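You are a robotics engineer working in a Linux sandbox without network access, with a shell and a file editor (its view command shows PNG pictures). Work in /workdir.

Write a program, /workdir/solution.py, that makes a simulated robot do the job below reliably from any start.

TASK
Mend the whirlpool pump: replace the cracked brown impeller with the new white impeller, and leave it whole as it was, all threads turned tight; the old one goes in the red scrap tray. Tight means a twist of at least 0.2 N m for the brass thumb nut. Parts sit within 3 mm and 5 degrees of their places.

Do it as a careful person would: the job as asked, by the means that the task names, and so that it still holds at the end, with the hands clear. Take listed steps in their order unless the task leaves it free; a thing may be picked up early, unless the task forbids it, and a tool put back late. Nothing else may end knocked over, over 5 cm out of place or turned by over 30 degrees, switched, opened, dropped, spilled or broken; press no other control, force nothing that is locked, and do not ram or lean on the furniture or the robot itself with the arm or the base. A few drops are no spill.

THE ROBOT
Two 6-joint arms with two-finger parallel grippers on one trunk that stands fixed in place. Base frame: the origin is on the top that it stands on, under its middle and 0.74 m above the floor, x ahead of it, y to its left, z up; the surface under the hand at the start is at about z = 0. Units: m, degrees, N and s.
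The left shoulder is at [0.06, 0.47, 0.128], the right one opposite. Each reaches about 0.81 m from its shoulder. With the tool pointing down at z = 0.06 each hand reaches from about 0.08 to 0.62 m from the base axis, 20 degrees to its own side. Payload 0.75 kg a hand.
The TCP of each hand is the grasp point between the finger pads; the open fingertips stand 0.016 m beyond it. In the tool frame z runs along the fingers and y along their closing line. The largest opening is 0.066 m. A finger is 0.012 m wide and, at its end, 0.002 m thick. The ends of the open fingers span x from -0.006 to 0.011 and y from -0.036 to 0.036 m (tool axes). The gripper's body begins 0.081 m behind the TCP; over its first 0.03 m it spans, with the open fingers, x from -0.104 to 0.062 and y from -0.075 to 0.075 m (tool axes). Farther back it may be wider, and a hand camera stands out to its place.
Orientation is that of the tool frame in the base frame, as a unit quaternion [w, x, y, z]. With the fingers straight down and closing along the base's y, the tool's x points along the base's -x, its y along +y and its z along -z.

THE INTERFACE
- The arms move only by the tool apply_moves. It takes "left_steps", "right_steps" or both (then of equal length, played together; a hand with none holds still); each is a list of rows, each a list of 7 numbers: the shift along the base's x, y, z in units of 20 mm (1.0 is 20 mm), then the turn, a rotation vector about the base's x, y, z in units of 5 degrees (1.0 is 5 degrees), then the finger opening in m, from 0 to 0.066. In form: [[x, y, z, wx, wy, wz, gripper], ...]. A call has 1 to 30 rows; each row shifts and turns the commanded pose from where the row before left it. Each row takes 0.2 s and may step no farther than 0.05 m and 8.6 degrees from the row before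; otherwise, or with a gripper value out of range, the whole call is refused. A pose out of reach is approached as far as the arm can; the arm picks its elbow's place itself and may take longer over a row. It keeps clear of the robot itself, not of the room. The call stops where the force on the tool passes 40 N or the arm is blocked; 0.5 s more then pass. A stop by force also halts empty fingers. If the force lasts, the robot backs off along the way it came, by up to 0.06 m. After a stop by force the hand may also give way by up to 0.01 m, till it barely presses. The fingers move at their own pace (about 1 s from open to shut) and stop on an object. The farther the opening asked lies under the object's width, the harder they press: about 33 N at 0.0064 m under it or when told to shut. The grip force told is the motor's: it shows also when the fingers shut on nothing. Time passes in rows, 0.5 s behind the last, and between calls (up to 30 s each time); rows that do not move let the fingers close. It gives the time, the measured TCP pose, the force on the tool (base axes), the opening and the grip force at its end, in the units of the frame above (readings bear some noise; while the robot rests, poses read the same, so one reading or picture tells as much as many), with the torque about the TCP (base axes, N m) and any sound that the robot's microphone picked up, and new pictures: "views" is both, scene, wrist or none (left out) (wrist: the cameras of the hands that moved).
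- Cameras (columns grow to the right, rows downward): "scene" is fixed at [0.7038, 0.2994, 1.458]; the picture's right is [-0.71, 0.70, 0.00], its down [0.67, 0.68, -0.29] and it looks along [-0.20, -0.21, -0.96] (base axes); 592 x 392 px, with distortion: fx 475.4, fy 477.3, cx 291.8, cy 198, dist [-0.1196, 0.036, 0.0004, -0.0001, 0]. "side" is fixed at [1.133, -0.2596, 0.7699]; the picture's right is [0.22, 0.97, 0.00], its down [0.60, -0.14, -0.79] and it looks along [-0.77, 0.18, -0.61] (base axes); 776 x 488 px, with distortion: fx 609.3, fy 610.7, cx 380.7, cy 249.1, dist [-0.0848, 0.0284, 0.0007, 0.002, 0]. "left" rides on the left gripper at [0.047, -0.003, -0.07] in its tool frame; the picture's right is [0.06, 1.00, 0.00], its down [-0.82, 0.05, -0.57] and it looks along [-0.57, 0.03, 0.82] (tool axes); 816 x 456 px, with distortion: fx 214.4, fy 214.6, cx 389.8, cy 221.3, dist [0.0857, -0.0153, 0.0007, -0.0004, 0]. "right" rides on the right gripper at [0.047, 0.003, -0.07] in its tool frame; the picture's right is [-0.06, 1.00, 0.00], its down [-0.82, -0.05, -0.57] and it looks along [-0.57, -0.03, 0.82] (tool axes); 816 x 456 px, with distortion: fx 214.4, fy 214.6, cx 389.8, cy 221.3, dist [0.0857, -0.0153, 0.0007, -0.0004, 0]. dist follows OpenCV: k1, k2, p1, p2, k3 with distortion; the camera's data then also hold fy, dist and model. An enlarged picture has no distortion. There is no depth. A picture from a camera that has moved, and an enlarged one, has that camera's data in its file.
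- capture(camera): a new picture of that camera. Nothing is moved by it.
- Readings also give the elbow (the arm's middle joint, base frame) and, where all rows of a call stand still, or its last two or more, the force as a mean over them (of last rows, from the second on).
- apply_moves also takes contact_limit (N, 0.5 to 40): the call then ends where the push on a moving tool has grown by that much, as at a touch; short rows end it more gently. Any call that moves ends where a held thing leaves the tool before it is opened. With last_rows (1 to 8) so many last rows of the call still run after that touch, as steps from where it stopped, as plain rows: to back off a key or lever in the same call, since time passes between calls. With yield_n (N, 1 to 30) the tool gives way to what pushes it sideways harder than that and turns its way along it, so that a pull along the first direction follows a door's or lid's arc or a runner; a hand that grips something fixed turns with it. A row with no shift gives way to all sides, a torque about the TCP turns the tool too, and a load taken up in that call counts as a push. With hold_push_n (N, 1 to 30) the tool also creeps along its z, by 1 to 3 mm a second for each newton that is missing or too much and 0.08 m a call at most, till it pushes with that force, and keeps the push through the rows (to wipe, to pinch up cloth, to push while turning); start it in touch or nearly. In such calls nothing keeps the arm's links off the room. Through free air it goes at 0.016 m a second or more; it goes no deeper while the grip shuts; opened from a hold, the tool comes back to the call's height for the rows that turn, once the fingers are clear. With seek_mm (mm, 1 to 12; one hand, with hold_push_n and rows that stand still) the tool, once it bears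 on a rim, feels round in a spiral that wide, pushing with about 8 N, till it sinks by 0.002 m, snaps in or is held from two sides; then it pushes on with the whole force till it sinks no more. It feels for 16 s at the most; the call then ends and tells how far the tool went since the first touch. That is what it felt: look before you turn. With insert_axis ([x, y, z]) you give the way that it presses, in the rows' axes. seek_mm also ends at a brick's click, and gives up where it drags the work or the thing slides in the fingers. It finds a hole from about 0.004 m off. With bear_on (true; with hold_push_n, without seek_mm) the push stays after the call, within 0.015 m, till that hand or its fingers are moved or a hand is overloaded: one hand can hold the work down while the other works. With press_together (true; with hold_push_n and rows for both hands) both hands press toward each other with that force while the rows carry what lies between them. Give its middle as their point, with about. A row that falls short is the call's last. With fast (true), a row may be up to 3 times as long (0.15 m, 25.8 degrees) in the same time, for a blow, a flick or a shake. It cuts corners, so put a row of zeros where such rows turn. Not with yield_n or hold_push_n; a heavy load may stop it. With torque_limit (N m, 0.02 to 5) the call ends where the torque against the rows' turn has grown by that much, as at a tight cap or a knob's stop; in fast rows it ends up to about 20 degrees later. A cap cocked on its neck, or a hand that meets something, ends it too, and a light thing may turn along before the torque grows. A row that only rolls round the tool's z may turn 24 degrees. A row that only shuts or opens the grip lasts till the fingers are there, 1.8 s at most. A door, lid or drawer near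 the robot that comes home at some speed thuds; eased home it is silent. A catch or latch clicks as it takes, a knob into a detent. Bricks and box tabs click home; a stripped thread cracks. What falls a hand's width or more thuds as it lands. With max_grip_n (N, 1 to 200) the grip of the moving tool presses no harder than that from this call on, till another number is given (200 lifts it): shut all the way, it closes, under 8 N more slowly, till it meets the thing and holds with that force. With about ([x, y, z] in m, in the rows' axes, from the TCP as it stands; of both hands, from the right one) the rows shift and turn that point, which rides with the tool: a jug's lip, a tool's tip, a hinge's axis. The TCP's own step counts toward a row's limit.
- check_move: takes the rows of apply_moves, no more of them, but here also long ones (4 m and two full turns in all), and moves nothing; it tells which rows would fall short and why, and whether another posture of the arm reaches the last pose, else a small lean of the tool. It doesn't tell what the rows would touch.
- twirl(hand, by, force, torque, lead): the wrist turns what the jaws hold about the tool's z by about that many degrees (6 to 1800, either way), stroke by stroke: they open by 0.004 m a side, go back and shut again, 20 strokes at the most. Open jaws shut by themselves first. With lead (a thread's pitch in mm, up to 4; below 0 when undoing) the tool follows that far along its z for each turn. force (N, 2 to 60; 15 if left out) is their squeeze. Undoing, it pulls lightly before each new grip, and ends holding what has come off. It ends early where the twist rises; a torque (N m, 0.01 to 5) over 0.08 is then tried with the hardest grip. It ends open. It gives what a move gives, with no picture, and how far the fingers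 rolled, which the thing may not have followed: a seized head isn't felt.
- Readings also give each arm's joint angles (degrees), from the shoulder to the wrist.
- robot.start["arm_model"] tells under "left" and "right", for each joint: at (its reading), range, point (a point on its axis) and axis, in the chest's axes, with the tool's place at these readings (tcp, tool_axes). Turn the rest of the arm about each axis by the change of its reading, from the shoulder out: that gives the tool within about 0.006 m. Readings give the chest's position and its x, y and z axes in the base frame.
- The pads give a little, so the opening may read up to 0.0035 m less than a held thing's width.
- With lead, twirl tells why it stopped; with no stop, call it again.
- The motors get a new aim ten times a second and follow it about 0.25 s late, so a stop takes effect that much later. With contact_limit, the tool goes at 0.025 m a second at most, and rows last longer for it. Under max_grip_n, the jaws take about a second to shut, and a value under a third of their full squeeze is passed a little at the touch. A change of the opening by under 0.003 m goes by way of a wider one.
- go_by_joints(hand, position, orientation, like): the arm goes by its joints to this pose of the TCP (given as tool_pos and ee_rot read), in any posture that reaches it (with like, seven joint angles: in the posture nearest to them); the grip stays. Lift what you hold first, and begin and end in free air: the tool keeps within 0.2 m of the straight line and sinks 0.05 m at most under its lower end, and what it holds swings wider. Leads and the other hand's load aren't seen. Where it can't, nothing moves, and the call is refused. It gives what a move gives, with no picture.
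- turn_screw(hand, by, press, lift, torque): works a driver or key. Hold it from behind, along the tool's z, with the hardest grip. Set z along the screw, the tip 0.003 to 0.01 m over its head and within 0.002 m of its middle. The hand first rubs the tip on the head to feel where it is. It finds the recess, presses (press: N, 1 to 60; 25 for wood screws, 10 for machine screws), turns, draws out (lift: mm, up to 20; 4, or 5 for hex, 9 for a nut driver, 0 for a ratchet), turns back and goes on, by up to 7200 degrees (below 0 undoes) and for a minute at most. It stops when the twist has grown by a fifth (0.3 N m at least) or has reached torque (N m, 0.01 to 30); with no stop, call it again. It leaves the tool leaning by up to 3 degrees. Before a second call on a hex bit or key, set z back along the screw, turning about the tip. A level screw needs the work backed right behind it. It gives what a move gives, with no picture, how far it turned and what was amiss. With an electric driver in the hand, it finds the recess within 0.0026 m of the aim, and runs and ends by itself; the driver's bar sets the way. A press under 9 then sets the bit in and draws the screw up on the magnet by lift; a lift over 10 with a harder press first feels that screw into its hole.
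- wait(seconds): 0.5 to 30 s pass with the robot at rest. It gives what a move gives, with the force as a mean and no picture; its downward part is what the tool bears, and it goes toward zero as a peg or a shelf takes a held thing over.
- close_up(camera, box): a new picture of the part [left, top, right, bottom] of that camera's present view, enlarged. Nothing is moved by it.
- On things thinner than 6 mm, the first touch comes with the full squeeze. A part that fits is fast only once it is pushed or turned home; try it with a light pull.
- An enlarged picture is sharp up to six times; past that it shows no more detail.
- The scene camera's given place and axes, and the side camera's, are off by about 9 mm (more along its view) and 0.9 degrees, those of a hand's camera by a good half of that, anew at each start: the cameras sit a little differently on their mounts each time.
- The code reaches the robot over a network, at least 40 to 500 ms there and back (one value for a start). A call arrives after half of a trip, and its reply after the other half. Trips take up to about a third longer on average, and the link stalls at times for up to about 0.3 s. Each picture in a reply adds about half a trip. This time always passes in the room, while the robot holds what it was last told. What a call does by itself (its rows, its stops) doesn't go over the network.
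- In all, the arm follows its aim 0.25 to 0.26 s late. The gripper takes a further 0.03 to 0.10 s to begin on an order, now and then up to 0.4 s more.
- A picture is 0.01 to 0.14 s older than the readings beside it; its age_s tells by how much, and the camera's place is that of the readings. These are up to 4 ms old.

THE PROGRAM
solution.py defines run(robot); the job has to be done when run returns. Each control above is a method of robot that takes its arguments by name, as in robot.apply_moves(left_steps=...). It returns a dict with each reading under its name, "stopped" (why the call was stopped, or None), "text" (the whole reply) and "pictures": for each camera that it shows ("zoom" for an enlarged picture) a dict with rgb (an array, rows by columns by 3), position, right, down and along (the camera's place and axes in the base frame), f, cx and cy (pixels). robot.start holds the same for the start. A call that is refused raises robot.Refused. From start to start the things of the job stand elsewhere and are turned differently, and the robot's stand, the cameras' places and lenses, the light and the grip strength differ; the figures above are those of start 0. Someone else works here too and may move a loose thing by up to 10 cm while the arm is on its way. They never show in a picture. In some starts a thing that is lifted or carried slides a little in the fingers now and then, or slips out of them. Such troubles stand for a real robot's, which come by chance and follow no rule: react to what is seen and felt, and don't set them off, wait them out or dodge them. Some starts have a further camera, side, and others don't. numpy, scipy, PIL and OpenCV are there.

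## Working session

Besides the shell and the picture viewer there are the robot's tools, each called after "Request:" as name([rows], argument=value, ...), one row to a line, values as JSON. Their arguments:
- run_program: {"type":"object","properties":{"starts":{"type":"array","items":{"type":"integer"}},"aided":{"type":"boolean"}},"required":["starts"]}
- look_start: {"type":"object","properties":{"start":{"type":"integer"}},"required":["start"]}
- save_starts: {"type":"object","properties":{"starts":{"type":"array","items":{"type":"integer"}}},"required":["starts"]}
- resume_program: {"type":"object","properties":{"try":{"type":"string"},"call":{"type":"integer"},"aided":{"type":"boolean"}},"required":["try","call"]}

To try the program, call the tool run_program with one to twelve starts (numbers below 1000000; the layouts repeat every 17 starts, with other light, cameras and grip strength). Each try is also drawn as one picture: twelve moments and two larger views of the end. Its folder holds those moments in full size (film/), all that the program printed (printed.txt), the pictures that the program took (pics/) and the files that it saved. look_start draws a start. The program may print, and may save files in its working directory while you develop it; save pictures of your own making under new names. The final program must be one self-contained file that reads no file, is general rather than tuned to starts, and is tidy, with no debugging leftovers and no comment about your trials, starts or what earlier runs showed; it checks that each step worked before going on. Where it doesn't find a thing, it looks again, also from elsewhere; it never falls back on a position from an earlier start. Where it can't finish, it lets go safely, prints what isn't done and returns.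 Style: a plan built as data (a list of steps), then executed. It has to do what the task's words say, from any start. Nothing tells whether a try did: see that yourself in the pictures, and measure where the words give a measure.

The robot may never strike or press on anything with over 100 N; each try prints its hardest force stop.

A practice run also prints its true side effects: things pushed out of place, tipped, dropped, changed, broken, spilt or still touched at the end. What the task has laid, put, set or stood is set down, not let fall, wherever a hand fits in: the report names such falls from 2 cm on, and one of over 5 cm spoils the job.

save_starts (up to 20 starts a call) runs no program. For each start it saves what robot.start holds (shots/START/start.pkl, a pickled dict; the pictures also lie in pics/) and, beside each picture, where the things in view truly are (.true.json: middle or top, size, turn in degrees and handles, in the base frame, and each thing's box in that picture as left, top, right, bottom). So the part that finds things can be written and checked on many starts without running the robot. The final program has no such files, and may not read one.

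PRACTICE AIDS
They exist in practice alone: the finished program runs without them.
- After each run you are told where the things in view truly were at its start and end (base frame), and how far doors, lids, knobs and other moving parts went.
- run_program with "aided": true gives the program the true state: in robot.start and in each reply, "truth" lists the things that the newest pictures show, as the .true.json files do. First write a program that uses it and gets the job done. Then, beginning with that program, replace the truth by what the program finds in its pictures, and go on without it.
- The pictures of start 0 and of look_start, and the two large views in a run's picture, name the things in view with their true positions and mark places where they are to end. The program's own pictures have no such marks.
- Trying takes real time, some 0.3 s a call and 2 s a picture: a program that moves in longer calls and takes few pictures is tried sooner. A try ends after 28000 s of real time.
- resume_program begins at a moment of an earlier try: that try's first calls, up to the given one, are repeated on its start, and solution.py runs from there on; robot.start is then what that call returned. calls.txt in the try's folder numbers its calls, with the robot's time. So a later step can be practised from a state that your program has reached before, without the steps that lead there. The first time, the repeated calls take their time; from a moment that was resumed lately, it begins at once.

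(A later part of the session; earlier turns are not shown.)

```bash
cd /workdir && ls && wc -l src/*.py exp/*.py fake.py && cat mk.sh && cat src/a_geom.py src/b_fit.py
```

```text
__pycache__
bak
ed.py
exp
fake.py
g0.pkl
lay.py
mk.sh
mont.py
ov.py
pics
reach.py
runs
sc.py
shots
solution.py
src
start0
t1.py
t10.py
t11.py
t12.py
t13.py
t14.py
t15.py
t16.py
t17.py
t18.py
t19.py
t2.py
t20.py
t21.py
t22.py
t3.py
t4.py
t5.py
t6.py
t7.py
t8.py
t9.py
vt.py
vt2.py
   121 src/a_geom.py
   369 src/b_fit.py
   120 src/c_shapes.py
   258 src/d_arm.py
   241 src/e_room.py
   252 src/f_eyes.py
   348 src/g_job.py
    42 src/h_plan.py
    37 exp/dbg.py
    81 exp/dev.py
    73 exp/e1.py
    18 exp/e2.py
    58 exp/e3.py
    84 exp/e4.py
    83 exp/e5.py
    27 exp/kin.py
    58 exp/lib0.py
    19 exp/settle.py
     2 exp/short.py
   100 fake.py
  2391 total
#!/bin/bash
cd /workdir; cat src/[a-h]_*.py "$@" > solution.py; python3 -m py_compile solution.py
from dataclasses import dataclass, replace
from functools import cached_property
from itertools import chain, islice, product

import cv2
import numpy as np
from scipy.spatial.transform import Rotation

MM = 0.001
UP = np.array([0.0, 0.0, 1.0])


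# ---------------------------------------------------------------- poses

def pose(position=(0, 0, 0), rotation=None):
    """A 4 x 4 pose from a position and a 3 x 3 rotation."""
    matrix = np.eye(4)
    matrix[:3, 3] = position
    if rotation is not None:
        matrix[:3, :3] = rotation
    return matrix


def turn(vector):
    """The rotation matrix of a rotation vector given in degrees."""
    return cv2.Rodrigues(np.radians(np.asarray(vector, float)))[0]


def turn_vector(rotation):
    return Rotation.from_matrix(rotation[:3, :3]).as_rotvec(degrees=True)


def upright(position, yaw=0.0):
    return pose(position, turn([0, 0, yaw]))


def inverse(matrix):
    return pose(-matrix[:3, :3].T @ matrix[:3, 3], matrix[:3, :3].T)


def carry(matrix, points):
    return np.asarray(points) @ matrix[:3, :3].T + matrix[:3, 3]


def yaw_of(matrix):
    return np.degrees(np.arctan2(matrix[1, 0] - matrix[0, 1], matrix[0, 0] + matrix[1, 1]))


def tilt_of(matrix):
    return angle_between(matrix[..., :3, 2], UP)


def shifted(at, shift):
    at = np.array(at)
    at[..., :3, 3] += shift
    return at


def offset(to, start):
    """The shift and the turn (degrees) from one pose to another, as six numbers in the base's axes."""
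    return np.concatenate([to[:3, 3] - start[:3, 3], turn_vector(to @ inverse(start))])


def displaced(at, by):
    """The reverse of offset."""
    return pose(at[:3, 3] + by[:3], turn(by[3:]) @ at[:3, :3])


def heading(angle):
    angle = np.radians(angle)
    return np.stack([np.cos(angle), np.sin(angle), np.zeros_like(angle)], -1)


def bearing(vector):
    return np.degrees(np.arctan2(vector[..., 1], vector[..., 0]))


def wrap(angle):
    return (angle + 180) % 360 - 180


def norm(vector):
    return float(np.linalg.norm(vector))


def lengths(vectors):
    return np.linalg.norm(vectors, axis=-1)


def unit(vectors):
    return vectors / (lengths(vectors)[..., None] + 1e-12)


def angle_between(first, second):
    return np.degrees(np.arccos(np.clip(np.sum(first * second, -1), -1, 1)))


def excess(values):
    return np.maximum(values, 0)


def grid(middle, span, pitch):
    """A level square of points round a middle."""
    ticks = np.arange(-np.ceil(span / pitch), np.ceil(span / pitch) + 1) * pitch
    return middle + np.stack(np.meshgrid(ticks, ticks, [0.0]), -1)[:, :, 0]


def circle(radius, height, count=16):
    return radius * heading(np.arange(count) * 360 / count) + height * UP


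def polygon(corners, count):
    """So many points on each side of a closed polygon."""
    corners = np.array(corners, float)
    return np.vstack([np.linspace(a, b, count, endpoint=False) for a, b in zip(corners, np.roll(corners, -1, 0))])


def rectangle(half_x, half_y, height, count=6):
    return polygon([(half_x * i, half_y * j, height) for i, j in ((1, 1), (-1, 1), (-1, -1), (1, -1))], count)


# ---------------------------------------------------------------- pictures

WOOD = np.array([0.19, 0.34, 5.25])


class View:
    """One picture with its lens and the pose that the robot tells for its camera."""

    def __init__(self, picture):
        self.rgb = np.asarray(picture["rgb"])
        self.size = np.array(self.rgb.shape[1::-1])
        self.focal = np.array([picture["f"], picture.get("fy", picture["f"])], float)
        self.centre = np.array([picture["cx"], picture["cy"]], float)
        self.dist = np.asarray(picture.get("dist", np.zeros(5)), float)
        u, _, vt = np.linalg.svd(np.column_stack([picture[k] for k in ("right", "down", "along")]))
        self.pose = pose(picture["position"], u @ vt)
        self.smooth = cv2.GaussianBlur(self.rgb.astype(np.float32), (0, 0), 0.8)
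        self.hidden = np.zeros(self.rgb.shape[:2], np.uint8)
        self.maps = {}

    def project(self, points):
        """Pixels of points in the camera's frame; what the lens can't see lands far outside."""
        points = np.asarray(points, float)
        xy = points[..., :2] / np.maximum(points[..., 2:], 1e-3)
        x, y = xy[..., 0], xy[..., 1]
        k1, k2, p1, p2, k3 = self.dist
        r2 = np.minimum(x * x + y * y, 4.5)
        gain = 1 + r2 * (k1 + r2 * (k2 + r2 * k3))
        bent = np.stack([x * gain + 2 * p1 * x * y + p2 * (r2 + 2 * x * x),
                         y * gain + p1 * (r2 + 2 * y * y) + 2 * p2 * x * y], -1)
        return bent * self.focal + self.centre

    def rays(self, pixels):
        """Directions of pixels in the camera's frame, at unit depth."""
        pixels = np.asarray(pixels, float)
        rays = np.concatenate([(pixels - self.centre) / self.focal, np.ones(pixels.shape[:-1] + (1,))], -1)
        for _ in range(12):
            rays[..., :2] -= 0.8 * (self.project(rays) - pixels) / self.focal
        return rays

    def shows(self, pixels, margin=3):
        inside = np.all((pixels > margin) & (pixels < self.size - 1 - margin), -1)
        spot = np.where(inside[..., None], pixels, 0).round().astype(int)
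        return inside & (self.hidden[spot[..., 1], spot[..., 0]] == 0)

    def edge_maps(self, blur):
        """For 16 directions of brightening, then 16 of either sign: how near such an edge runs, from 0 to 1."""
        if blur not in self.maps:
            dx, dy = (cv2.Sobel(self.smooth, cv2.CV_32F, i, 1 - i, scale=0.125) for i in (1, 0))
            channel = np.argmax(dx * dx + dy * dy, 2)[..., None]
            sign = np.sign(np.take_along_axis(dx, channel, 2)[..., 0] * dx.sum(2)
                           + np.take_along_axis(dy, channel, 2)[..., 0] * dy.sum(2))
            dx, dy = (np.take_along_axis(d, channel, 2)[..., 0] * sign for d in (dx, dy))
            strength = np.hypot(dx, dy) / (0.6 + self.smooth.mean(2) / 250) * (self.hidden == 0)
            worth, angle = strength ** 2 / (strength ** 2 + 64), np.arctan2(dy, dx)
            disc = cv2.getStructuringElement(cv2.MORPH_ELLIPSE, (2 * blur + 1,) * 2)
            maps = [worth * np.maximum(np.cos(angle - k * np.pi / 8), 0) ** 12 for k in range(16)]
            maps = [cv2.GaussianBlur(cv2.dilate(m.astype(np.float32), disc), (0, 0), 0.6 * blur) for m in maps]
            self.maps[blur] = np.array(maps + [np.maximum(maps[k], maps[k - 8]) for k in range(16)])
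        return self.maps[blur]

    @cached_property
    def tints(self):
        """Masks of the colours that matter, judged against the colour of the table's wood."""
        logs = np.log(self.smooth + 8)
        tone = np.dstack([logs[..., 0] - logs[..., 1], logs[..., 1] - logs[..., 2], logs[..., 1]])
        likely = np.all(np.abs(tone - WOOD) < (0.14, 0.18, 0.4), 2)
        wood = np.median(tone[likely], 0) if likely.mean() > 0.03 else WOOD
        red, yellow, light = np.moveaxis(tone - wood, 2, 0)
        tints = dict(wood=(np.abs(red) < 0.14) & (yellow > -0.15) & (yellow < 0.22) & (light > -0.5),
                     pale=(tone[..., 1] < 0.6 * wood[1]) & (red < 0) & (tone[..., 0] > -0.04) & (light > -0.65),
                     red=(red > 0.27) & (logs[..., 0] > wood[2] - 1.0),
                     brass=(yellow > 0.2) & (red < 0.12) & (light > -0.7),
                     dark=logs[..., 0] < wood[2] - 0.45)
        span = np.ones((int(self.focal[0] / 25),) * 2, np.uint8)
        tints["paper"] = cv2.morphologyEx(tints["pale"].astype(np.uint8), cv2.MORPH_CLOSE, span) > 0
        rough = cv2.morphologyEx(logs[..., 0], cv2.MORPH_GRADIENT, np.ones((5, 5), np.uint8))
        tints["plain red"] = tints["red"] & (rough < 0.08)
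        return tints

    def changed_spots(self, before):
        """The pixels at which this picture differs from an earlier one of the same camera, the clearest first."""
        now, then = (np.log(view.smooth + 12) for view in (self, before))
        now -= np.median(now - then, (0, 1))
        near = np.ones((3, 3), np.uint8)
        gaps = excess(now - cv2.dilate(then, near)) + excess(cv2.erode(then, near) - now)
        gaps = cv2.GaussianBlur(gaps.max(2), (0, 0), 2.5) * (self.hidden == 0)
        rows, columns = np.nonzero((gaps >= cv2.dilate(gaps, np.ones((25, 25), np.uint8))) & (gaps > 0.03))
        return np.column_stack([columns, rows])[np.argsort(-gaps[rows, columns])]

    def read_off(self, mask, points):
        """For points of the camera's frame: which are seen and lie in the mask, and which are seen at all."""
        pixels = self.project(points)
        seen = self.shows(pixels, 1) & (points[..., 2] > 0.02)
        spot = np.where(seen[..., None], pixels, 0).round().astype(int)
        return seen & mask[spot[..., 1], spot[..., 0]], seen

    def hide(self, points):
        """Masks what lies behind the hull of these points of the camera's frame."""
        hull = [cv2.convexHull(np.clip(self.project(points), -20000, 20000).astype(np.int32))]
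        cv2.fillPoly(self.hidden, hull, 1)
        cv2.polylines(self.hidden, hull, True, 1, int(3 + 0.02 * self.focal[0]))
        self.maps = {}

    def sample(self, pixels):
        spots = np.asarray(pixels, np.float32)
        return cv2.remap(self.smooth, spots[..., 0], spots[..., 1], cv2.INTER_LINEAR, borderMode=cv2.BORDER_REPLICATE)


# ---------------------------------------------------------------- shapes and their edges

FORM_ERROR = 0.3 * MM


class Lathe:
    """A turned body. Its profile lists (radius, height, mark) in mm, up the outside and in over the top.

    Marks: "o" an edge only where it is an outline, "e" also where both of its faces show, "x" never.
    A further "+" or "-" tells that the picture gets brighter or darker away from the axis.
    """

    def __init__(self, profile, place=np.eye(4), facets=0, arc=None):
        self.profile, self.place, self.facets, self.arc = profile, place, facets, arc
        self.points = np.array([p[:2] for p in profile], float) * MM
        self.middle = carry(place, [0, 0, self.points[:, 1].mean()])
        step = np.diff(self.points, axis=0)
        normals = np.column_stack([step[:, 1], -step[:, 0]]) / np.hypot(*step.T)[:, None]
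        self.normals = np.vstack([[0, -1], normals, [0, 1]])
        slim = np.cos(np.pi / facets) if facets else 1.0
        self.drums = [(min(a[0], b[0]) * slim, a[1], b[1]) for a, b in zip(self.points, self.points[1:])
                      if b[1] > a[1]]

    def moved(self, place):
        return Lathe(self.profile, place @ self.place, self.facets, self.arc)

    def edges(self, eye):
        """Rows of point, tangent, point just clear of the surface, brightness step and whether it shows."""
        eye = carry(inverse(self.place), eye)
        rows = []
        for i, ((r, z), (_, _, mark)) in enumerate(zip(self.points, self.profile)):
            sign = ("+" in mark) - ("-" in mark)
            if "x" not in mark:
                rows.append(self._ring(eye, r, z, self.normals[i], self.normals[i + 1], mark, sign))
            if i and z - self.points[i - 1, 1] > 4 * MM and r == self.points[i - 1, 0]:
                rows.append(self._wall(eye, r, self.points[i - 1, 1], z, sign))
        if not rows:
            return np.zeros((0, 11))
        rows = np.vstack(rows)
        rows[:, 0:3] = carry(self.place, rows[:, 0:3])
        rows[:, 3:6] = rows[:, 3:6] @ self.place[:3, :3].T
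        rows[:, 6:9] = carry(self.place, rows[:, 6:9])
        return rows

    def _ring(self, eye, r, z, below, above, mark, sign):
        count = 24 * int(np.clip(round(r / (8 * MM)) + 1, 1, 6))
        angle = (np.arange(count) + 0.5) * 2 * np.pi / count
        facing, radius = angle, np.full(count, r)
        if self.facets:
            pitch = 2 * np.pi / self.facets
            facing = (np.floor(angle / pitch) + 0.5) * pitch
            radius = r * np.cos(pitch / 2) / np.cos(angle - facing)
        out = np.column_stack([np.cos(facing), np.sin(facing), np.zeros(count)])
        points = np.column_stack([radius * np.cos(angle), radius * np.sin(angle), np.full(count, z)])
        sight = eye - points
        sight /= np.linalg.norm(sight, axis=1)[:, None]
        faces = [n[0] * out + n[1] * UP for n in (below, above)]
        lit = [np.sum(face * sight, 1) for face in faces]
        shows = (np.maximum(*lit) > 0) if "e" in mark else (lit[0] * lit[1] < 0)
        if self.arc:
            shows &= np.abs(wrap(np.degrees(angle))) <= self.arc
        clear = points + 0.8 * MM * (faces[0] + faces[1])
        return np.column_stack([points, np.cross(UP, out), clear, np.full(count, sign), shows])

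    @staticmethod
    def _wall(eye, r, low, high, sign):
        heights = np.linspace(low + MM, high - MM, 12)
        spread = np.degrees(np.arccos(min(1.0, r / max(norm(eye[:2]), 1e-6))))
        rows = []
        for side in (-1, 1):
            out = heading(bearing(eye) + side * spread)
            points = r * out + heights[:, None] * UP
            rows.append(np.column_stack([points, np.tile(side * UP, (12, 1)), points + 0.8 * MM * out,
                                         np.full(12, sign), np.full(12, spread > 25)]))
        return np.vstack(rows)

    def blocks(self, points, eye):
        """Which of the sight lines from the points to the eye pass through this body."""
        back = inverse(self.place)
        start = carry(back, points)
        way = carry(back, eye) - start
        a = np.sum(way[:, :2] ** 2, 1) + 1e-12
        middle = -np.sum(way[:, :2] * start[:, :2], 1) / a
        miss = np.sum((start[:, :2] + middle[:, None] * way[:, :2]) ** 2, 1)
        rise = np.where(np.abs(way[:, 2]) < 1e-9, 1e-9, way[:, 2])
        blocked = np.zeros(len(start), bool)
        for r, low, high in self.drums:
            half = np.sqrt(np.maximum(r * r - miss, 0) / a)
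            t0, t1 = (low - start[:, 2]) / rise, (high - start[:, 2]) / rise
            enter = np.maximum(np.maximum(middle - half, np.minimum(t0, t1)), 0)
            blocked |= enter < np.minimum(middle + half, np.maximum(t0, t1))
        return blocked


class Ridge:
    """A straight edge between two points (mm). With a sign of 1 it is brighter on its right hand in the picture."""

    drums = ()

    def __init__(self, start, end, count, sign=0):
        self.ends, self.count, self.sign = np.array([start, end], float) * MM, count, sign
        self.middle = self.ends.mean(0)

    def moved(self, place):
        return Ridge(*carry(place, self.ends) / MM, self.count, self.sign)

    def edges(self, eye):
        points = np.linspace(*self.ends, self.count + 2)[1:-1]
        rest = np.ones((self.count, 1))
        return np.hstack([points, rest * unit(self.ends[1] - self.ends[0]), points, rest * self.sign, rest])


def moved(shape, place):
    return [body.moved(place) for body in shape]


def outline(shape, eye):
    """The edge rows of a shape, with those marked as not showing that it hides itself."""
    rows = np.vstack([body.edges(eye) for body in shape])
    for body in shape:
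        if body.drums:
            seen = np.flatnonzero(rows[:, 10])
            rows[seen[body.blocks(rows[seen, 6:9], eye)], 10] = 0
    return rows


def trace(view, rows, at):
    """Pixels and picture normals (pointing away from the body's axis) of edge rows, and which of them show."""
    points = carry(at, rows[:, :3])
    pixels = view.project(points)
    along = view.project(points + 1e-4 * rows[:, 3:6] @ at[:3, :3].T) - pixels
    normals = np.column_stack([-along[:, 1], along[:, 0]]) / (np.hypot(*along.T)[:, None] + 1e-12)
    return pixels, normals, (rows[:, 10] > 0) & (points[:, 2] > 0.01) & view.shows(pixels)


def match_edges(view, pixels, normals, signs, reach):
    """For each model point: the offset along its normal to the likeliest picture edge, and that edge's worth."""
    half = int(np.ceil(2.5 * reach)) + 2
    offsets = np.arange(-half, half + 1.0)
    line = pixels[:, None] + offsets[None, :, None] * normals[:, None]
    across = np.column_stack([normals[:, 1], -normals[:, 0]])[:, None]
    colours = sum(view.sample(line + k * across) for k in (-1.5, 0, 1.5)) / 3
    slope = (colours[:, 2:] - colours[:, :-2]) / 2
    strength = np.sqrt(np.mean(slope ** 2, 2)) / (0.6 + colours[:, 1:-1].mean(2) / 250)
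    strength *= slope.sum(2) * signs[:, None] >= 0
    before, here, after = strength[:, :-2], strength[:, 1:-1], strength[:, 2:]
    peaks = (here >= before) & (here > after) & (here > 2.0) & view.shows(line[:, 2:-2], 1)
    place = offsets[2:-2] + 0.5 * (before - after) / np.minimum(before - 2 * here + after, -1e-6) * peaks
    worth = peaks * here / (here + 10.0)
    best = np.argmax(worth * np.exp(-0.5 * (place / reach) ** 2), 1)
    index = np.arange(len(pixels))
    return place[index, best], worth[index, best]


def nudge(at, step, pivot):
    """A pose turned (degrees) about a pivot of its own frame and shifted (mm), both in its own axes."""
    spin = turn(step[3:])
    return at @ pose(pivot - spin @ pivot + step[:3] * MM, spin)


def fit_shape(views, shape, guess, slack, reaches=(6, 4, 3, 2, 1.5, 1, 1)):
    """The pose of a shape in the camera's frame that lays its edges on those of the views.

    slack gives how far the guess may be off: three shifts (mm) and three turns (degrees) in the shape's axes.
    Returns the pose, the share of the edges in view that were matched, and how many those are.
    """
    pivot = np.mean([body.middle for body in shape], 0)
    state, slack = np.zeros(6), np.maximum(slack, 1e-3)
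    share, count = 0.0, 0
    for reach in reaches:
        at = nudge(guess, state, pivot)
        rows = outline(shape, inverse(at)[:3, 3])
        slopes, gaps, worths, widths = [], [], [], []
        for view in views:
            pixels, normals, seen = trace(view, rows, at)
            if seen.sum() < 5:
                continue
            pixels, normals, points = pixels[seen], normals[seen], rows[seen, :3]
            width = max(reach, FORM_ERROR * view.focal[0] / np.median(carry(at, points)[:, 2]))
            gap, worth = match_edges(view, pixels, normals, rows[seen, 9], width)
            moves = [view.project(carry(nudge(guess, state + 0.01 * e, pivot), points)) - pixels for e in np.eye(6)]
            slopes.append(np.column_stack([np.sum(m * normals, 1) / 0.01 for m in moves]))
            gaps.append(gap)
            worths.append(worth)
            widths.append(np.full(len(gap), width))
        if not gaps:
            return at, 0.0, 0
        slopes, gaps, worths, widths = map(np.concatenate, (slopes, gaps, worths, widths))
        step = np.zeros(6)
        for _ in range(4):
            rest = gaps - slopes @ step
            weights = 0.15 * worths / widths ** 2 / (1 + (rest / (0.7 * widths)) ** 2) ** 2
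            step = np.linalg.solve(slopes.T @ (weights[:, None] * slopes) + np.diag(slack ** -2.0),
                                   slopes.T @ (weights * gaps) - state / slack ** 2)
        state += step
        hits = np.minimum(worths / 0.35, 1) * np.exp(-0.5 * ((gaps - slopes @ step) / widths) ** 2)
        share, count = float(hits.mean()), len(gaps)
    return nudge(guess, state, pivot), share, count


def search_shape(view, shape, guesses, plane, span, blur, keep):
    """The best few poses among the guesses, each shifted by up to span (m) along the x and y axes of plane."""
    maps, found = view.edge_maps(blur), []
    for guess in guesses:
        rows = outline(shape, inverse(guess)[:3, 3])
        rows = rows[rows[:, 10] > 0]
        rows = rows[np.linspace(0, len(rows) - 1, min(len(rows), 220)).astype(int)]
        _, normals, _ = trace(view, rows, guess)
        bins = np.round(np.arctan2(normals[:, 1], normals[:, 0]) * 8 / np.pi).astype(int)
        bins = np.where(rows[:, 9] == 0, bins % 16 + 16, (bins + 8 * (rows[:, 9] < 0)) % 16)
        points = carry(guess, rows[:, :3])
        pitch = 1.2 * blur * max(np.median(points[:, 2]), 0.05) / view.focal[0]
        shifts = grid(np.zeros(3), span, pitch) @ plane[:3, :3].T
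        pixels = view.project(points + shifts[:, :, None])
        seen = view.shows(pixels)
        spot = np.where(seen[..., None], pixels, 0).round().astype(int)
        score = np.where(seen, maps[bins, spot[..., 1], spot[..., 0]], 0.25).mean(2).astype(np.float32)
        for j, i in np.argwhere(score >= cv2.dilate(score, np.ones((5, 5), np.uint8))):
            found.append((score[j, i], shifted(guess, shifts[j, i])))
    found.sort(key=lambda item: -item[0])
    return [at for _, at in found[:keep]]


def find_shape(view, shape, guesses, plane, span, slack, blur=3, keep=4):
    """Searches for a shape and fits it; gives what fit_shape gives for the best match."""
    reaches = tuple(blur * k for k in (2.5, 2, 1.5, 1.2, 1)) + (2, 1.5, 1, 1)
    fits = [fit_shape([view], shape, at, slack, reaches)
            for at in search_shape(view, shape, guesses, plane, span, blur, keep)]
    return max(fits, key=lambda fit: (fit[1] - 0.25) * np.sqrt(fit[2]))


def search_pattern(view, camera, pattern, middle, span, pitch, yaws):
    """The score and the upright pose with which a pattern of colours fits best round the middle.

    A pattern lists (points in mm, tint, whether they show it).
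    """
    def scores(spots, yaw):
        total = 0
        for points, tint, wanted in pattern:
            placed = carry(inverse(camera), spots)[..., None, :] + points * MM @ (camera[:3, :3].T @ turn(UP * yaw)).T
            hits, seen = view.read_off(view.tints[tint], placed)
            right = (hits if wanted else seen & ~hits).sum(-1)
            total = total + (right + 0.6 * (~seen).sum(-1)) / len(points)
        return total / len(pattern)

    found, spots, step = [], grid(middle, span, pitch), np.ptp(yaws[:2])
    coarse = np.array([scores(spots, yaw) for yaw in yaws])
    best = coarse.max(0)
    for _ in range(8):
        j, i = np.unravel_index(best.argmax(), best.shape)
        spot, yaw = spots[j, i], yaws[coarse[:, j, i].argmax()]
        for scale in (1, 1, 0.5):
            near = grid(spot, pitch * scale, pitch * scale / 3).reshape(-1, 3)
            turns = np.unique(yaw + step * scale * np.linspace(-1, 1, 5))
            fine = np.array([scores(near, yaw) for yaw in turns])
            k, n = np.nonzero(fine >= fine.max() - 0.01)
            spot, yaw = near[n].mean(0), turns[k].mean()
        found.append((fine.max(), upright(spot, yaw)))
        best[max(j - 2, 0):j + 3, max(i - 2, 0):i + 3] = -1
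    return max(found, key=lambda item: item[0])
```

```bash
cd /workdir && cat src/c_shapes.py src/d_arm.py
```

```text
# ---------------------------------------------------------------- the things of the job (lengths in mm)

NUTS = ("the first nut", "the second nut", "the third nut")
OLD, NEW, LID = "the brown impeller", "the white impeller", "the cover"

DECK = 135 * MM
NUT_TIGHT, NUT_LOOSE, STUD_TIP, SHAFT_TIP = 6 * MM, 12 * MM, 21 * MM, 26 * MM
STUDS = [upright(78 * MM * heading(angle), angle) for angle in (90, -20, 200)]

FLANGE = [Lathe([(93.5, -8.8, "o+"), (93.5, 0, "o+")], facets=24)]
COVER = [
    Lathe([(60, 0, "e-"), (60, 6, "o-"), (52.9, 6, "x"), (52.9, 24.7, "o"), (49.4, 29, "o"), (24.9, 29, "x"),
           (24.9, 64, "o"), (20, 64, "e+")], facets=32),
    Lathe([(13.5, 54, "x"), (13.5, 91.7, "o"), (9, 91.7, "e+")], pose([0, 0, 15.7 * MM], turn([90, 0, 0]))),
    *[Lathe([(13, 0, "o"), (13, 6, "o")], stud, arc=115) for stud in STUDS],
]
RIM = [
    *FLANGE,
    Lathe([(55.3, 0.5, "e-"), (51.45, 0.5, "e+")]),
]
STUD = [Lathe([(3, 0, "e-"), (3, 19.9, "o-"), (1.9, 21, "o-")])]
NUT = [Lathe([(7.35, 0, "e"), (7.35, 24.5, "x"), (13.05, 24.5, "o"), (13.05, 38, "o"), (3.1, 38, "e+")])]
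VANE = [Ridge((*start, 12.9), (*end, 12.9), 6, sign) for start, end, sign in (
    ((14.2, -0.2), (24.6, 10.1), -1), ((24.9, 10.6), (29.9, 24.6), -1),
    ((12.4, 1.6), (22.8, 11.9), 1), ((22.5, 11.4), (27.5, 25.4), 1))]
IMPELLER = [
    Lathe([(40, 0.8, "o"), (40, 2.6, "o"), (12, 2.6, "x"), (12, 30.1, "o"), (10.1, 32, "e")], facets=32),
    *[edge for angle in range(0, 360, 60) for edge in moved(VANE, upright((0, 0, 0), angle))],
]

LYING = pose(UP * 10 * MM, turn([0, -84, 0]))

BOARD = pose([0, -29 * MM, 132 * MM], turn([63, 0, 0]))
PUMP_COLOURS = [(circle(68, 0), "dark", True), (circle(86, 0), "dark", True), (circle(112, 0), "dark", False),
                (circle(36, 29), "pale", True)]
IMPELLER_COLOURS = [(np.vstack([circle(34, 5), circle(18, 15, 8)]), "pale", True), (circle(52, 0), "pale", False)]
TRAY_COLOURS = [(rectangle(71, 61, 28), "red", True), (rectangle(92, 82, 22), "red", False),
                (np.vstack([rectangle(42, 34, 4, 4), circle(20, 4, 8)]), "plain red", True)]
LEAFLET_COLOURS = [(carry(BOARD, rectangle(x * MM, y * MM, 0, 8)) / MM, "paper", inside)
                   for x, y, inside in ((198, 136, True), (150, 90, True), (225, 164, False), (250, 190, False))]


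def finger_edges(opening):
    """The edges of both fingertips as the hand camera sees them, in the tool's frame."""
    edges, y = [], opening / 2 / MM + 0.2
    for side in (-1, 1):
        near, far, back = (7.5, side * y, 16), (-2.3, side * y, 16), (7.5, side * (y + 1.5), 16)
        for start, end, count in ((far, near, 16), ((-12.4, side * (y + 2.6), -14), far, 24),
                                  (near, back, 2), (back, (13.7, side * (y + 14), -14), 24)):
            edges.append(Ridge(start, end, count, -side))
    return edges


def finger_outline(opening, side):
    corners = np.array([[-2.3, 0, 16], [7.5, 0, 16], [7.5, 2, 16], [17, 18, -25], [30, 40, -50], [0, 60, -60],
                        [-19, 3, -50]]) * MM + [0, opening / 2, 0]
    corners *= [1, side, 1]
    return polygon(corners, 7)


@dataclass(eq=False)
class Part:
    """A loose part of the pump, with its frame at the middle of its underside. Lengths are in metres."""

    name: str
    shape: list
    radius: float
    height: float
    pinch: float                # the height at which it is gripped
    width: float                # its width there
    period: int                 # the turn after which it looks the same, 0 for a round thing
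    seat: np.ndarray            # its place in the pump's frame
    on_pump: np.ndarray = None  # where it is in that frame, as long as it is on the pump
    at: np.ndarray = None
    lost: bool = False
    thread: float = 0.0         # the degrees that a nut is still to be undone

    @property
    def opening(self):
        return min(self.width + 0.02, 0.066)

    @property
    def rise(self):
        """How far the hand goes up to be well clear of it."""
        return self.height - self.pinch + 0.04

    @property
    def middle(self):
        """The point at which it is gripped; higher above the table if it stands on its head."""
        return carry(self.at, UP * (self.pinch + 4 * MM * min(self.at[2, 2], 0)))

    def rests(self):
        """The poses in which it may come to rest on a level surface, or leaning on something there."""
        tilts = [(0, 0, 1), (22, 5, 8)]
        if self.shape is NUT:
            tilts += [(55, 7, 12), (84, 10, 18), (180, 38, 1)]
        return [upright(UP * height * MM, yaw) @ pose(rotation=turn([0, tilt, 0])) @ upright((0, 0, 0), spin - yaw)
                for tilt, height, count in tilts for yaw in np.arange(count) * 360 / count
                for spin in range(0, self.period or 1, 12 if tilt == 0 else 30)]

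    def grasp(self, tool):
        """Its pose in the frame of a tool that grips it; a round part counts as turned square to the fingers."""
        grasp = inverse(tool) @ self.at
        return grasp if self.period else grasp @ upright((0, 0, 0), bearing(grasp[1]) - 90)

    def slack(self, shift, tilt):
        return [shift, shift, shift, tilt, tilt, tilt if self.period else 0.01]


def pump_parts():
    """The parts by name, as they are at the start."""
    nuts = [Part(name, NUT, 0.013, 0.038, 0.030, 0.0255, 0, shifted(stud, UP * NUT_TIGHT), thread=2400)
            for name, stud in zip(NUTS, STUDS)]
    old, new = (Part(name, IMPELLER, 0.04, 0.032, 0.027, 0.024, 60, pose(UP * 4 * MM)) for name in (OLD, NEW))
    cover = Part(LID, COVER, 0.092, 0.064, 0.044, 0.05, 360, pose())
    for part in (*nuts, old, cover):
        part.on_pump = part.seat
    return {part.name: part for part in (*nuts, old, new, cover)}


# ---------------------------------------------------------------- the arms

OPEN, SHUT, STROKE_GAP = 0.066, 0.0, 0.038
LIGHT_GRIP, FULL_GRIP = 10, 200
PADS = 7 * MM
RUN_UP = (0.5, -2.2, -2.4, 1.2, 1.6, 1.2)


class Trouble(Exception):
    """A step did not come out as it should."""


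def grip_pose(point, yaw, lean=0.0):
    """The tool with its pads at a point: fingers down and leaning forward about their closing line, front to yaw."""
    ahead, lean = heading(yaw), np.radians(lean)[..., None]
    left, along = np.cross(UP, ahead), np.sin(lean) * ahead - np.cos(lean) * UP
    columns = np.stack(np.broadcast_arrays(np.cross(left, along), left, along, point - PADS * along), -1)
    return np.concatenate([columns, np.broadcast_to([0, 0, 0, 1], columns.shape[:-2] + (1, 4))], -2)


def grip_of(tool):
    """Point, yaw and lean of a tool pose: the reverse of grip_pose."""
    along, yaw = tool[..., :3, 2], bearing(tool[..., :3, 1]) - 90
    return tool[..., :3, 3] + PADS * along, yaw, np.degrees(np.arctan2(np.sum(along * heading(yaw), -1), -along[..., 2]))


def rolled(tool, rolls):
    """A tool pose rolled about the fingers by these angles, counterclockwise as seen from the wrist."""
    return tool @ np.array([upright((0, 0, 0), -roll) for roll in rolls])


def between(start, end, length=0.03):
    """Evenly spaced poses on the straight way from start (left out) to end, a row apart."""
    shift, spin = end[:3, 3] - start[:3, 3], turn_vector(end @ inverse(start))
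    rolls = norm(shift) < 1e-9 and norm(np.cross(spin, start[:3, 2])) < 1e-6
    count = int(max(1, np.ceil(norm(shift) / length), np.ceil(norm(spin) / (23.5 if rolls else 8.4))))
    return [pose(start[:3, 3] + shift * k / count, turn(spin * k / count) @ start[:3, :3])
            for k in range(1, count + 1)]


def close_up(robot, camera, lens, point, radius):
    """An enlarged picture round a point that is given in the camera's frame."""
    half = np.clip(lens.focal[0] * radius / max(point[2], 0.02), lens.size[1] / 12, lens.size[1] / 2)
    half = half * lens.size / lens.size[1]
    middle = np.clip(lens.project(point), half, lens.size - half)
    box = [int(round(edge)) for edge in (*(middle - half), *(middle + half))]
    return View(robot.close_up(camera=camera, box=box)["pictures"]["zoom"])


class Arm:
    """One arm with its gripper and its hand camera.

    Poses are given as the tool truly stands. The motors' readings are off from that by a small turn, the twist,
    which is measured from the pump, since that stands upright. An aim is a pose as the motors are told it.
    """

    def __init__(self, robot, side):
        self.robot, self.side = robot, side
        start, model = robot.start, robot.start["arm_model"][side]
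        chest = pose(start["chest position"], np.array(start["chest axes"]).T)
        _, self.shoulder, _, elbow, _, wrist, _, tcp = carry(chest, [*model["point"], model["tcp"]])
        self.upper, self.fore, self.palm = norm(elbow - self.shoulder), norm(wrist - elbow), norm(tcp - wrist)
        self.stretch = 0.977 * (self.upper + self.fore)
        self.parking = grip_pose([self.shoulder[0] + 0.24, self.shoulder[1], 0.325], 0.0, 15.0)
        self.twist, self.lag = np.eye(3), np.zeros(6)
        self.load, self.grasp, self.calibrated, self.levelled = None, None, False, False
        self.note(start)
        self.aim, self.opening = self.read, OPEN
        self.lens = View(start["pictures"][side])
        self.mount = inverse(self.read) @ self.lens.pose

    def note(self, reply):
        w, x, y, z = reply[self.side + "_ee_rot"]
        self.read = pose(reply[self.side + "_tool_pos"], Rotation.from_quat([x, y, z, w]).as_matrix())
        self.width, self.joints = reply[self.side + "_width"], reply[self.side + "_joint angles"]
        self.push = reply[self.side + "_force"][2]
        self.torque = -np.dot(reply[self.side + "_wrist_torque"], self.read[:3, 2])
        self.reply = reply

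    # ---- where the arm is and what it can reach

    def waist(self, at):
        return turn(UP * bearing(at[:3, 3] - self.shoulder))

    def as_true(self, at):
        return pose(at[:3, 3], self.waist(at) @ self.twist @ self.waist(at).T @ at[:3, :3])

    def as_read(self, at):
        return pose(at[:3, 3], self.waist(at) @ self.twist.T @ self.waist(at).T @ at[:3, :3])

    @property
    def tool(self):
        return self.as_true(self.read)

    @property
    def camera(self):
        return self.tool @ self.mount

    def level(self, at):
        """Corrects the twist by a thing, seen at this pose, that truly stands upright; gives its pose anew."""
        in_tool = inverse(self.tool) @ at
        axis = self.waist(self.read).T @ (self.read @ in_tool)[:3, 2]
        self.twist, self.levelled = turn(unit(np.cross(axis, UP)) * angle_between(axis, UP)), True
        return self.tool @ in_tool

    def skeleton(self, tools):
        """Elbow, wrist and the six joint axes for a stack of tool poses."""
        wrist = tools[..., :3, 3] - self.palm * tools[..., :3, 2]
        span = wrist - self.shoulder
        length = lengths(span)[..., None]
        side = unit(np.cross(UP, span))
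        ahead = np.minimum((self.upper ** 2 - self.fore ** 2 + length ** 2) / (2 * length), self.upper)
        elbow = self.shoulder + (ahead * span + np.sqrt(self.upper ** 2 - ahead ** 2) * np.cross(span, side)) / length
        fore = unit(wrist - elbow)
        return elbow, wrist, (UP, side, side, fore, unit(np.cross(fore, tools[..., :3, 2])), tools[..., :3, 2])

    def strain(self, tools):
        """How awkward tool poses are for the arm; infinite where a joint would come near its end."""
        _, wrist, (_, side, _, fore, bend, along) = self.skeleton(tools)
        spare = self.stretch - lengths(wrist - self.shoulder)
        pitch, swivel = angle_between(fore, along), angle_between(bend, side)
        roll = angle_between(bend, tools[..., :3, 1])
        fine = ((spare > -1e-6) & (lengths((wrist - self.shoulder)[..., :2]) > 0.15)
                & (pitch > 14) & (pitch < 120) & (swivel < 100) & (roll < 166))
        return np.where(fine, 40 * excess(0.04 - spare) + (swivel / 50) ** 2 + (roll / 80) ** 2, np.inf)

    def in_reach(self, tools):
        """The poses, drawn in toward the shoulder as far as the arm's length asks."""
        span = tools[..., :3, 3] - self.palm * tools[..., :3, 2] - self.shoulder
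        widest = np.sqrt(excess(self.stretch ** 2 - span[..., 2] ** 2))
        return shifted(tools, -excess(lengths(span[..., :2]) - widest)[..., None] * heading(bearing(span)))

    # ---- moving

    def send(self, moves, grip=FULL_GRIP):
        """Plays aims and finger openings in their order, and keeps track of what the hand holds."""
        rows, last, opening = [], self.aim, self.opening
        for move in moves:
            if np.isscalar(move):
                opening, move = move, last
            for aim in between(last, self.in_reach(move)):
                step = offset(aim, last) / [0.02, 0.02, 0.02, 5, 5, 5]
                rows.append((aim, [*step.tolist(), float(opening)]))
                last = aim
        for first in range(0, len(rows), 30):
            aims, steps = zip(*rows[first:first + 30])
            self.note(self.robot.apply_moves(**{self.side + "_steps": list(steps)}, max_grip_n=grip))
            stopped = self.reply["stopped"] or ""
            self.aim, self.opening = self.read if stopped else aims[-1], steps[-1][-1]
            if self.load:
                part = self.load
                part.at = self.tool @ self.grasp
                if self.width < 0.5 * part.width or "left the tool" in stopped:
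                    self.load, part.lost = None, True
                    raise Trouble(f"{part.name} slipped out of the fingers")
            if stopped:
                raise Trouble(f"the {self.side} arm was {stopped}")

    def follow(self, poses):
        self.send([self.as_read(at) for at in poses])

    def rise(self, height):
        self.send(between(self.aim, shifted(self.aim, UP * height), 0.01))

    def press(self, depth, force, step=2.5 * MM):
        """Goes on down by up to depth, till the tool bears on something with this force; tells whether it does."""
        free = self.push
        for _ in range(int(np.ceil(depth / step))):
            self.rise(-step)
            if self.push - free > force or "snap" in self.reply["text"]:
                return True
        return False

    def pull(self, height, force):
        """Draws the tool up by height, unless it is held back with this force; tells whether it got there."""
        start = self.read[2, 3]
        for _ in range(9):
            self.rise(6 * MM)
            if -self.push > force or self.read[2, 3] - start > height:
                break
        return -self.push <= force

    def leading(self, target):
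        """The aim that brings the tool to a target if it lags as it does when it is lowered."""
        return displaced(self.as_read(target), self.lag)

    def note_lag(self, weight=1.0):
        self.lag += weight * (offset(self.aim, self.read) - self.lag)

    def run_up(self, aim):
        """The moves that end at an aim with each joint eased in from the same side as always.

        Friction holds each joint anywhere within a band, so the tool's place depends on where it comes from. The
        sides are those from which the joints come when the tool is lowered.
        """
        elbow, wrist, axes = self.skeleton(aim)
        points, moves = (self.shoulder, self.shoulder, elbow, wrist, wrist, wrist), []
        for share in (1, 1, 0.6, 0.33, 0.16, 0.06, 0):
            back = np.eye(4)
            for point, axis, angle in zip(points, axes, RUN_UP):
                back = back @ pose(point, turn(axis * angle * share)) @ pose(-point)
            moves.append(back @ aim)
        return moves

    def settle(self, target, tolerance=MM, tries=2):
        """Brings the tool exactly to a pose close by: the lag of one run is taken up in the next."""
        for _ in range(tries):
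            self.send(self.run_up(self.leading(target)))
            miss = self.read[:3, 3] - target[:3, 3]
            self.note_lag(1.0 if norm(miss) > 2.5 * MM else 0.6)
            if norm(miss[:2]) < tolerance and abs(miss[2]) < 3 * MM:
                return

    # ---- seeing

    def look(self, point=None, radius=0.03):
        """A picture of the hand camera with the fingers masked; with a point, also an enlarged one round that."""
        self.lens = View(self.robot.capture(camera=self.side)["pictures"][self.side])
        views = [self.lens]
        if point is not None:
            views.append(close_up(self.robot, self.side, self.lens, carry(inverse(self.camera), point), radius))
        for view in views:
            for side in (-1, 1):
                view.hide(carry(inverse(self.mount), finger_outline(self.width, side)))
        return views

    def mask(self, views, shape, at):
        """Masks a thing at this pose in the pictures."""
        for body in moved(shape, inverse(self.camera) @ at):
            for radius, low, high in body.drums:
                for view in views:
                    view.hide(carry(body.place, np.vstack([circle(radius, low), circle(radius, high)])))

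    def fit(self, views, shape, guess, slack):
        """The pose of a shape close to a guess, and the share of its edges that were found."""
        at, share, count = fit_shape(views, shape, inverse(self.camera) @ guess, np.array(slack, float))
        return self.camera @ at, share * min(1.0, count / 30)

    def find(self, views, shape, guesses, span, slack, keep=4):
        """Like fit, for a shape that lies within span of one of the guesses."""
        base = inverse(self.camera)
        at, _, _ = find_shape(views[0], shape, base @ np.array(guesses), base, span, np.array(slack, float), 3, keep)
        return self.fit(views, shape, self.camera @ at, slack)

    def calibrate(self):
        """Measures from the fingertips where the hand camera truly sits."""
        self.lens = View(self.robot.capture(camera=self.side)["pictures"][self.side])
        edges, told = finger_edges(self.width), inverse(self.mount)
        slack = np.array([8, 8, 8, 0.3, 0.3, 0.3])
        guesses = [told @ pose([0, 0, z * MM]) for z in range(-16, 17, 2)]
        at, _, _ = find_shape(self.lens, edges, guesses, told, 0.016, slack, blur=2, keep=5)
        zoom = close_up(self.robot, self.side, self.lens, carry(at, [0, 0, 0.004]), 0.024)
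        at, share, _ = fit_shape([self.lens, zoom], edges, pose(at[:3, 3], told[:3, :3]), slack, (4, 3, 2, 1.5, 1, 1))
        if share > 0.6:
            self.mount, self.calibrated = inverse(at), True
        return share
```

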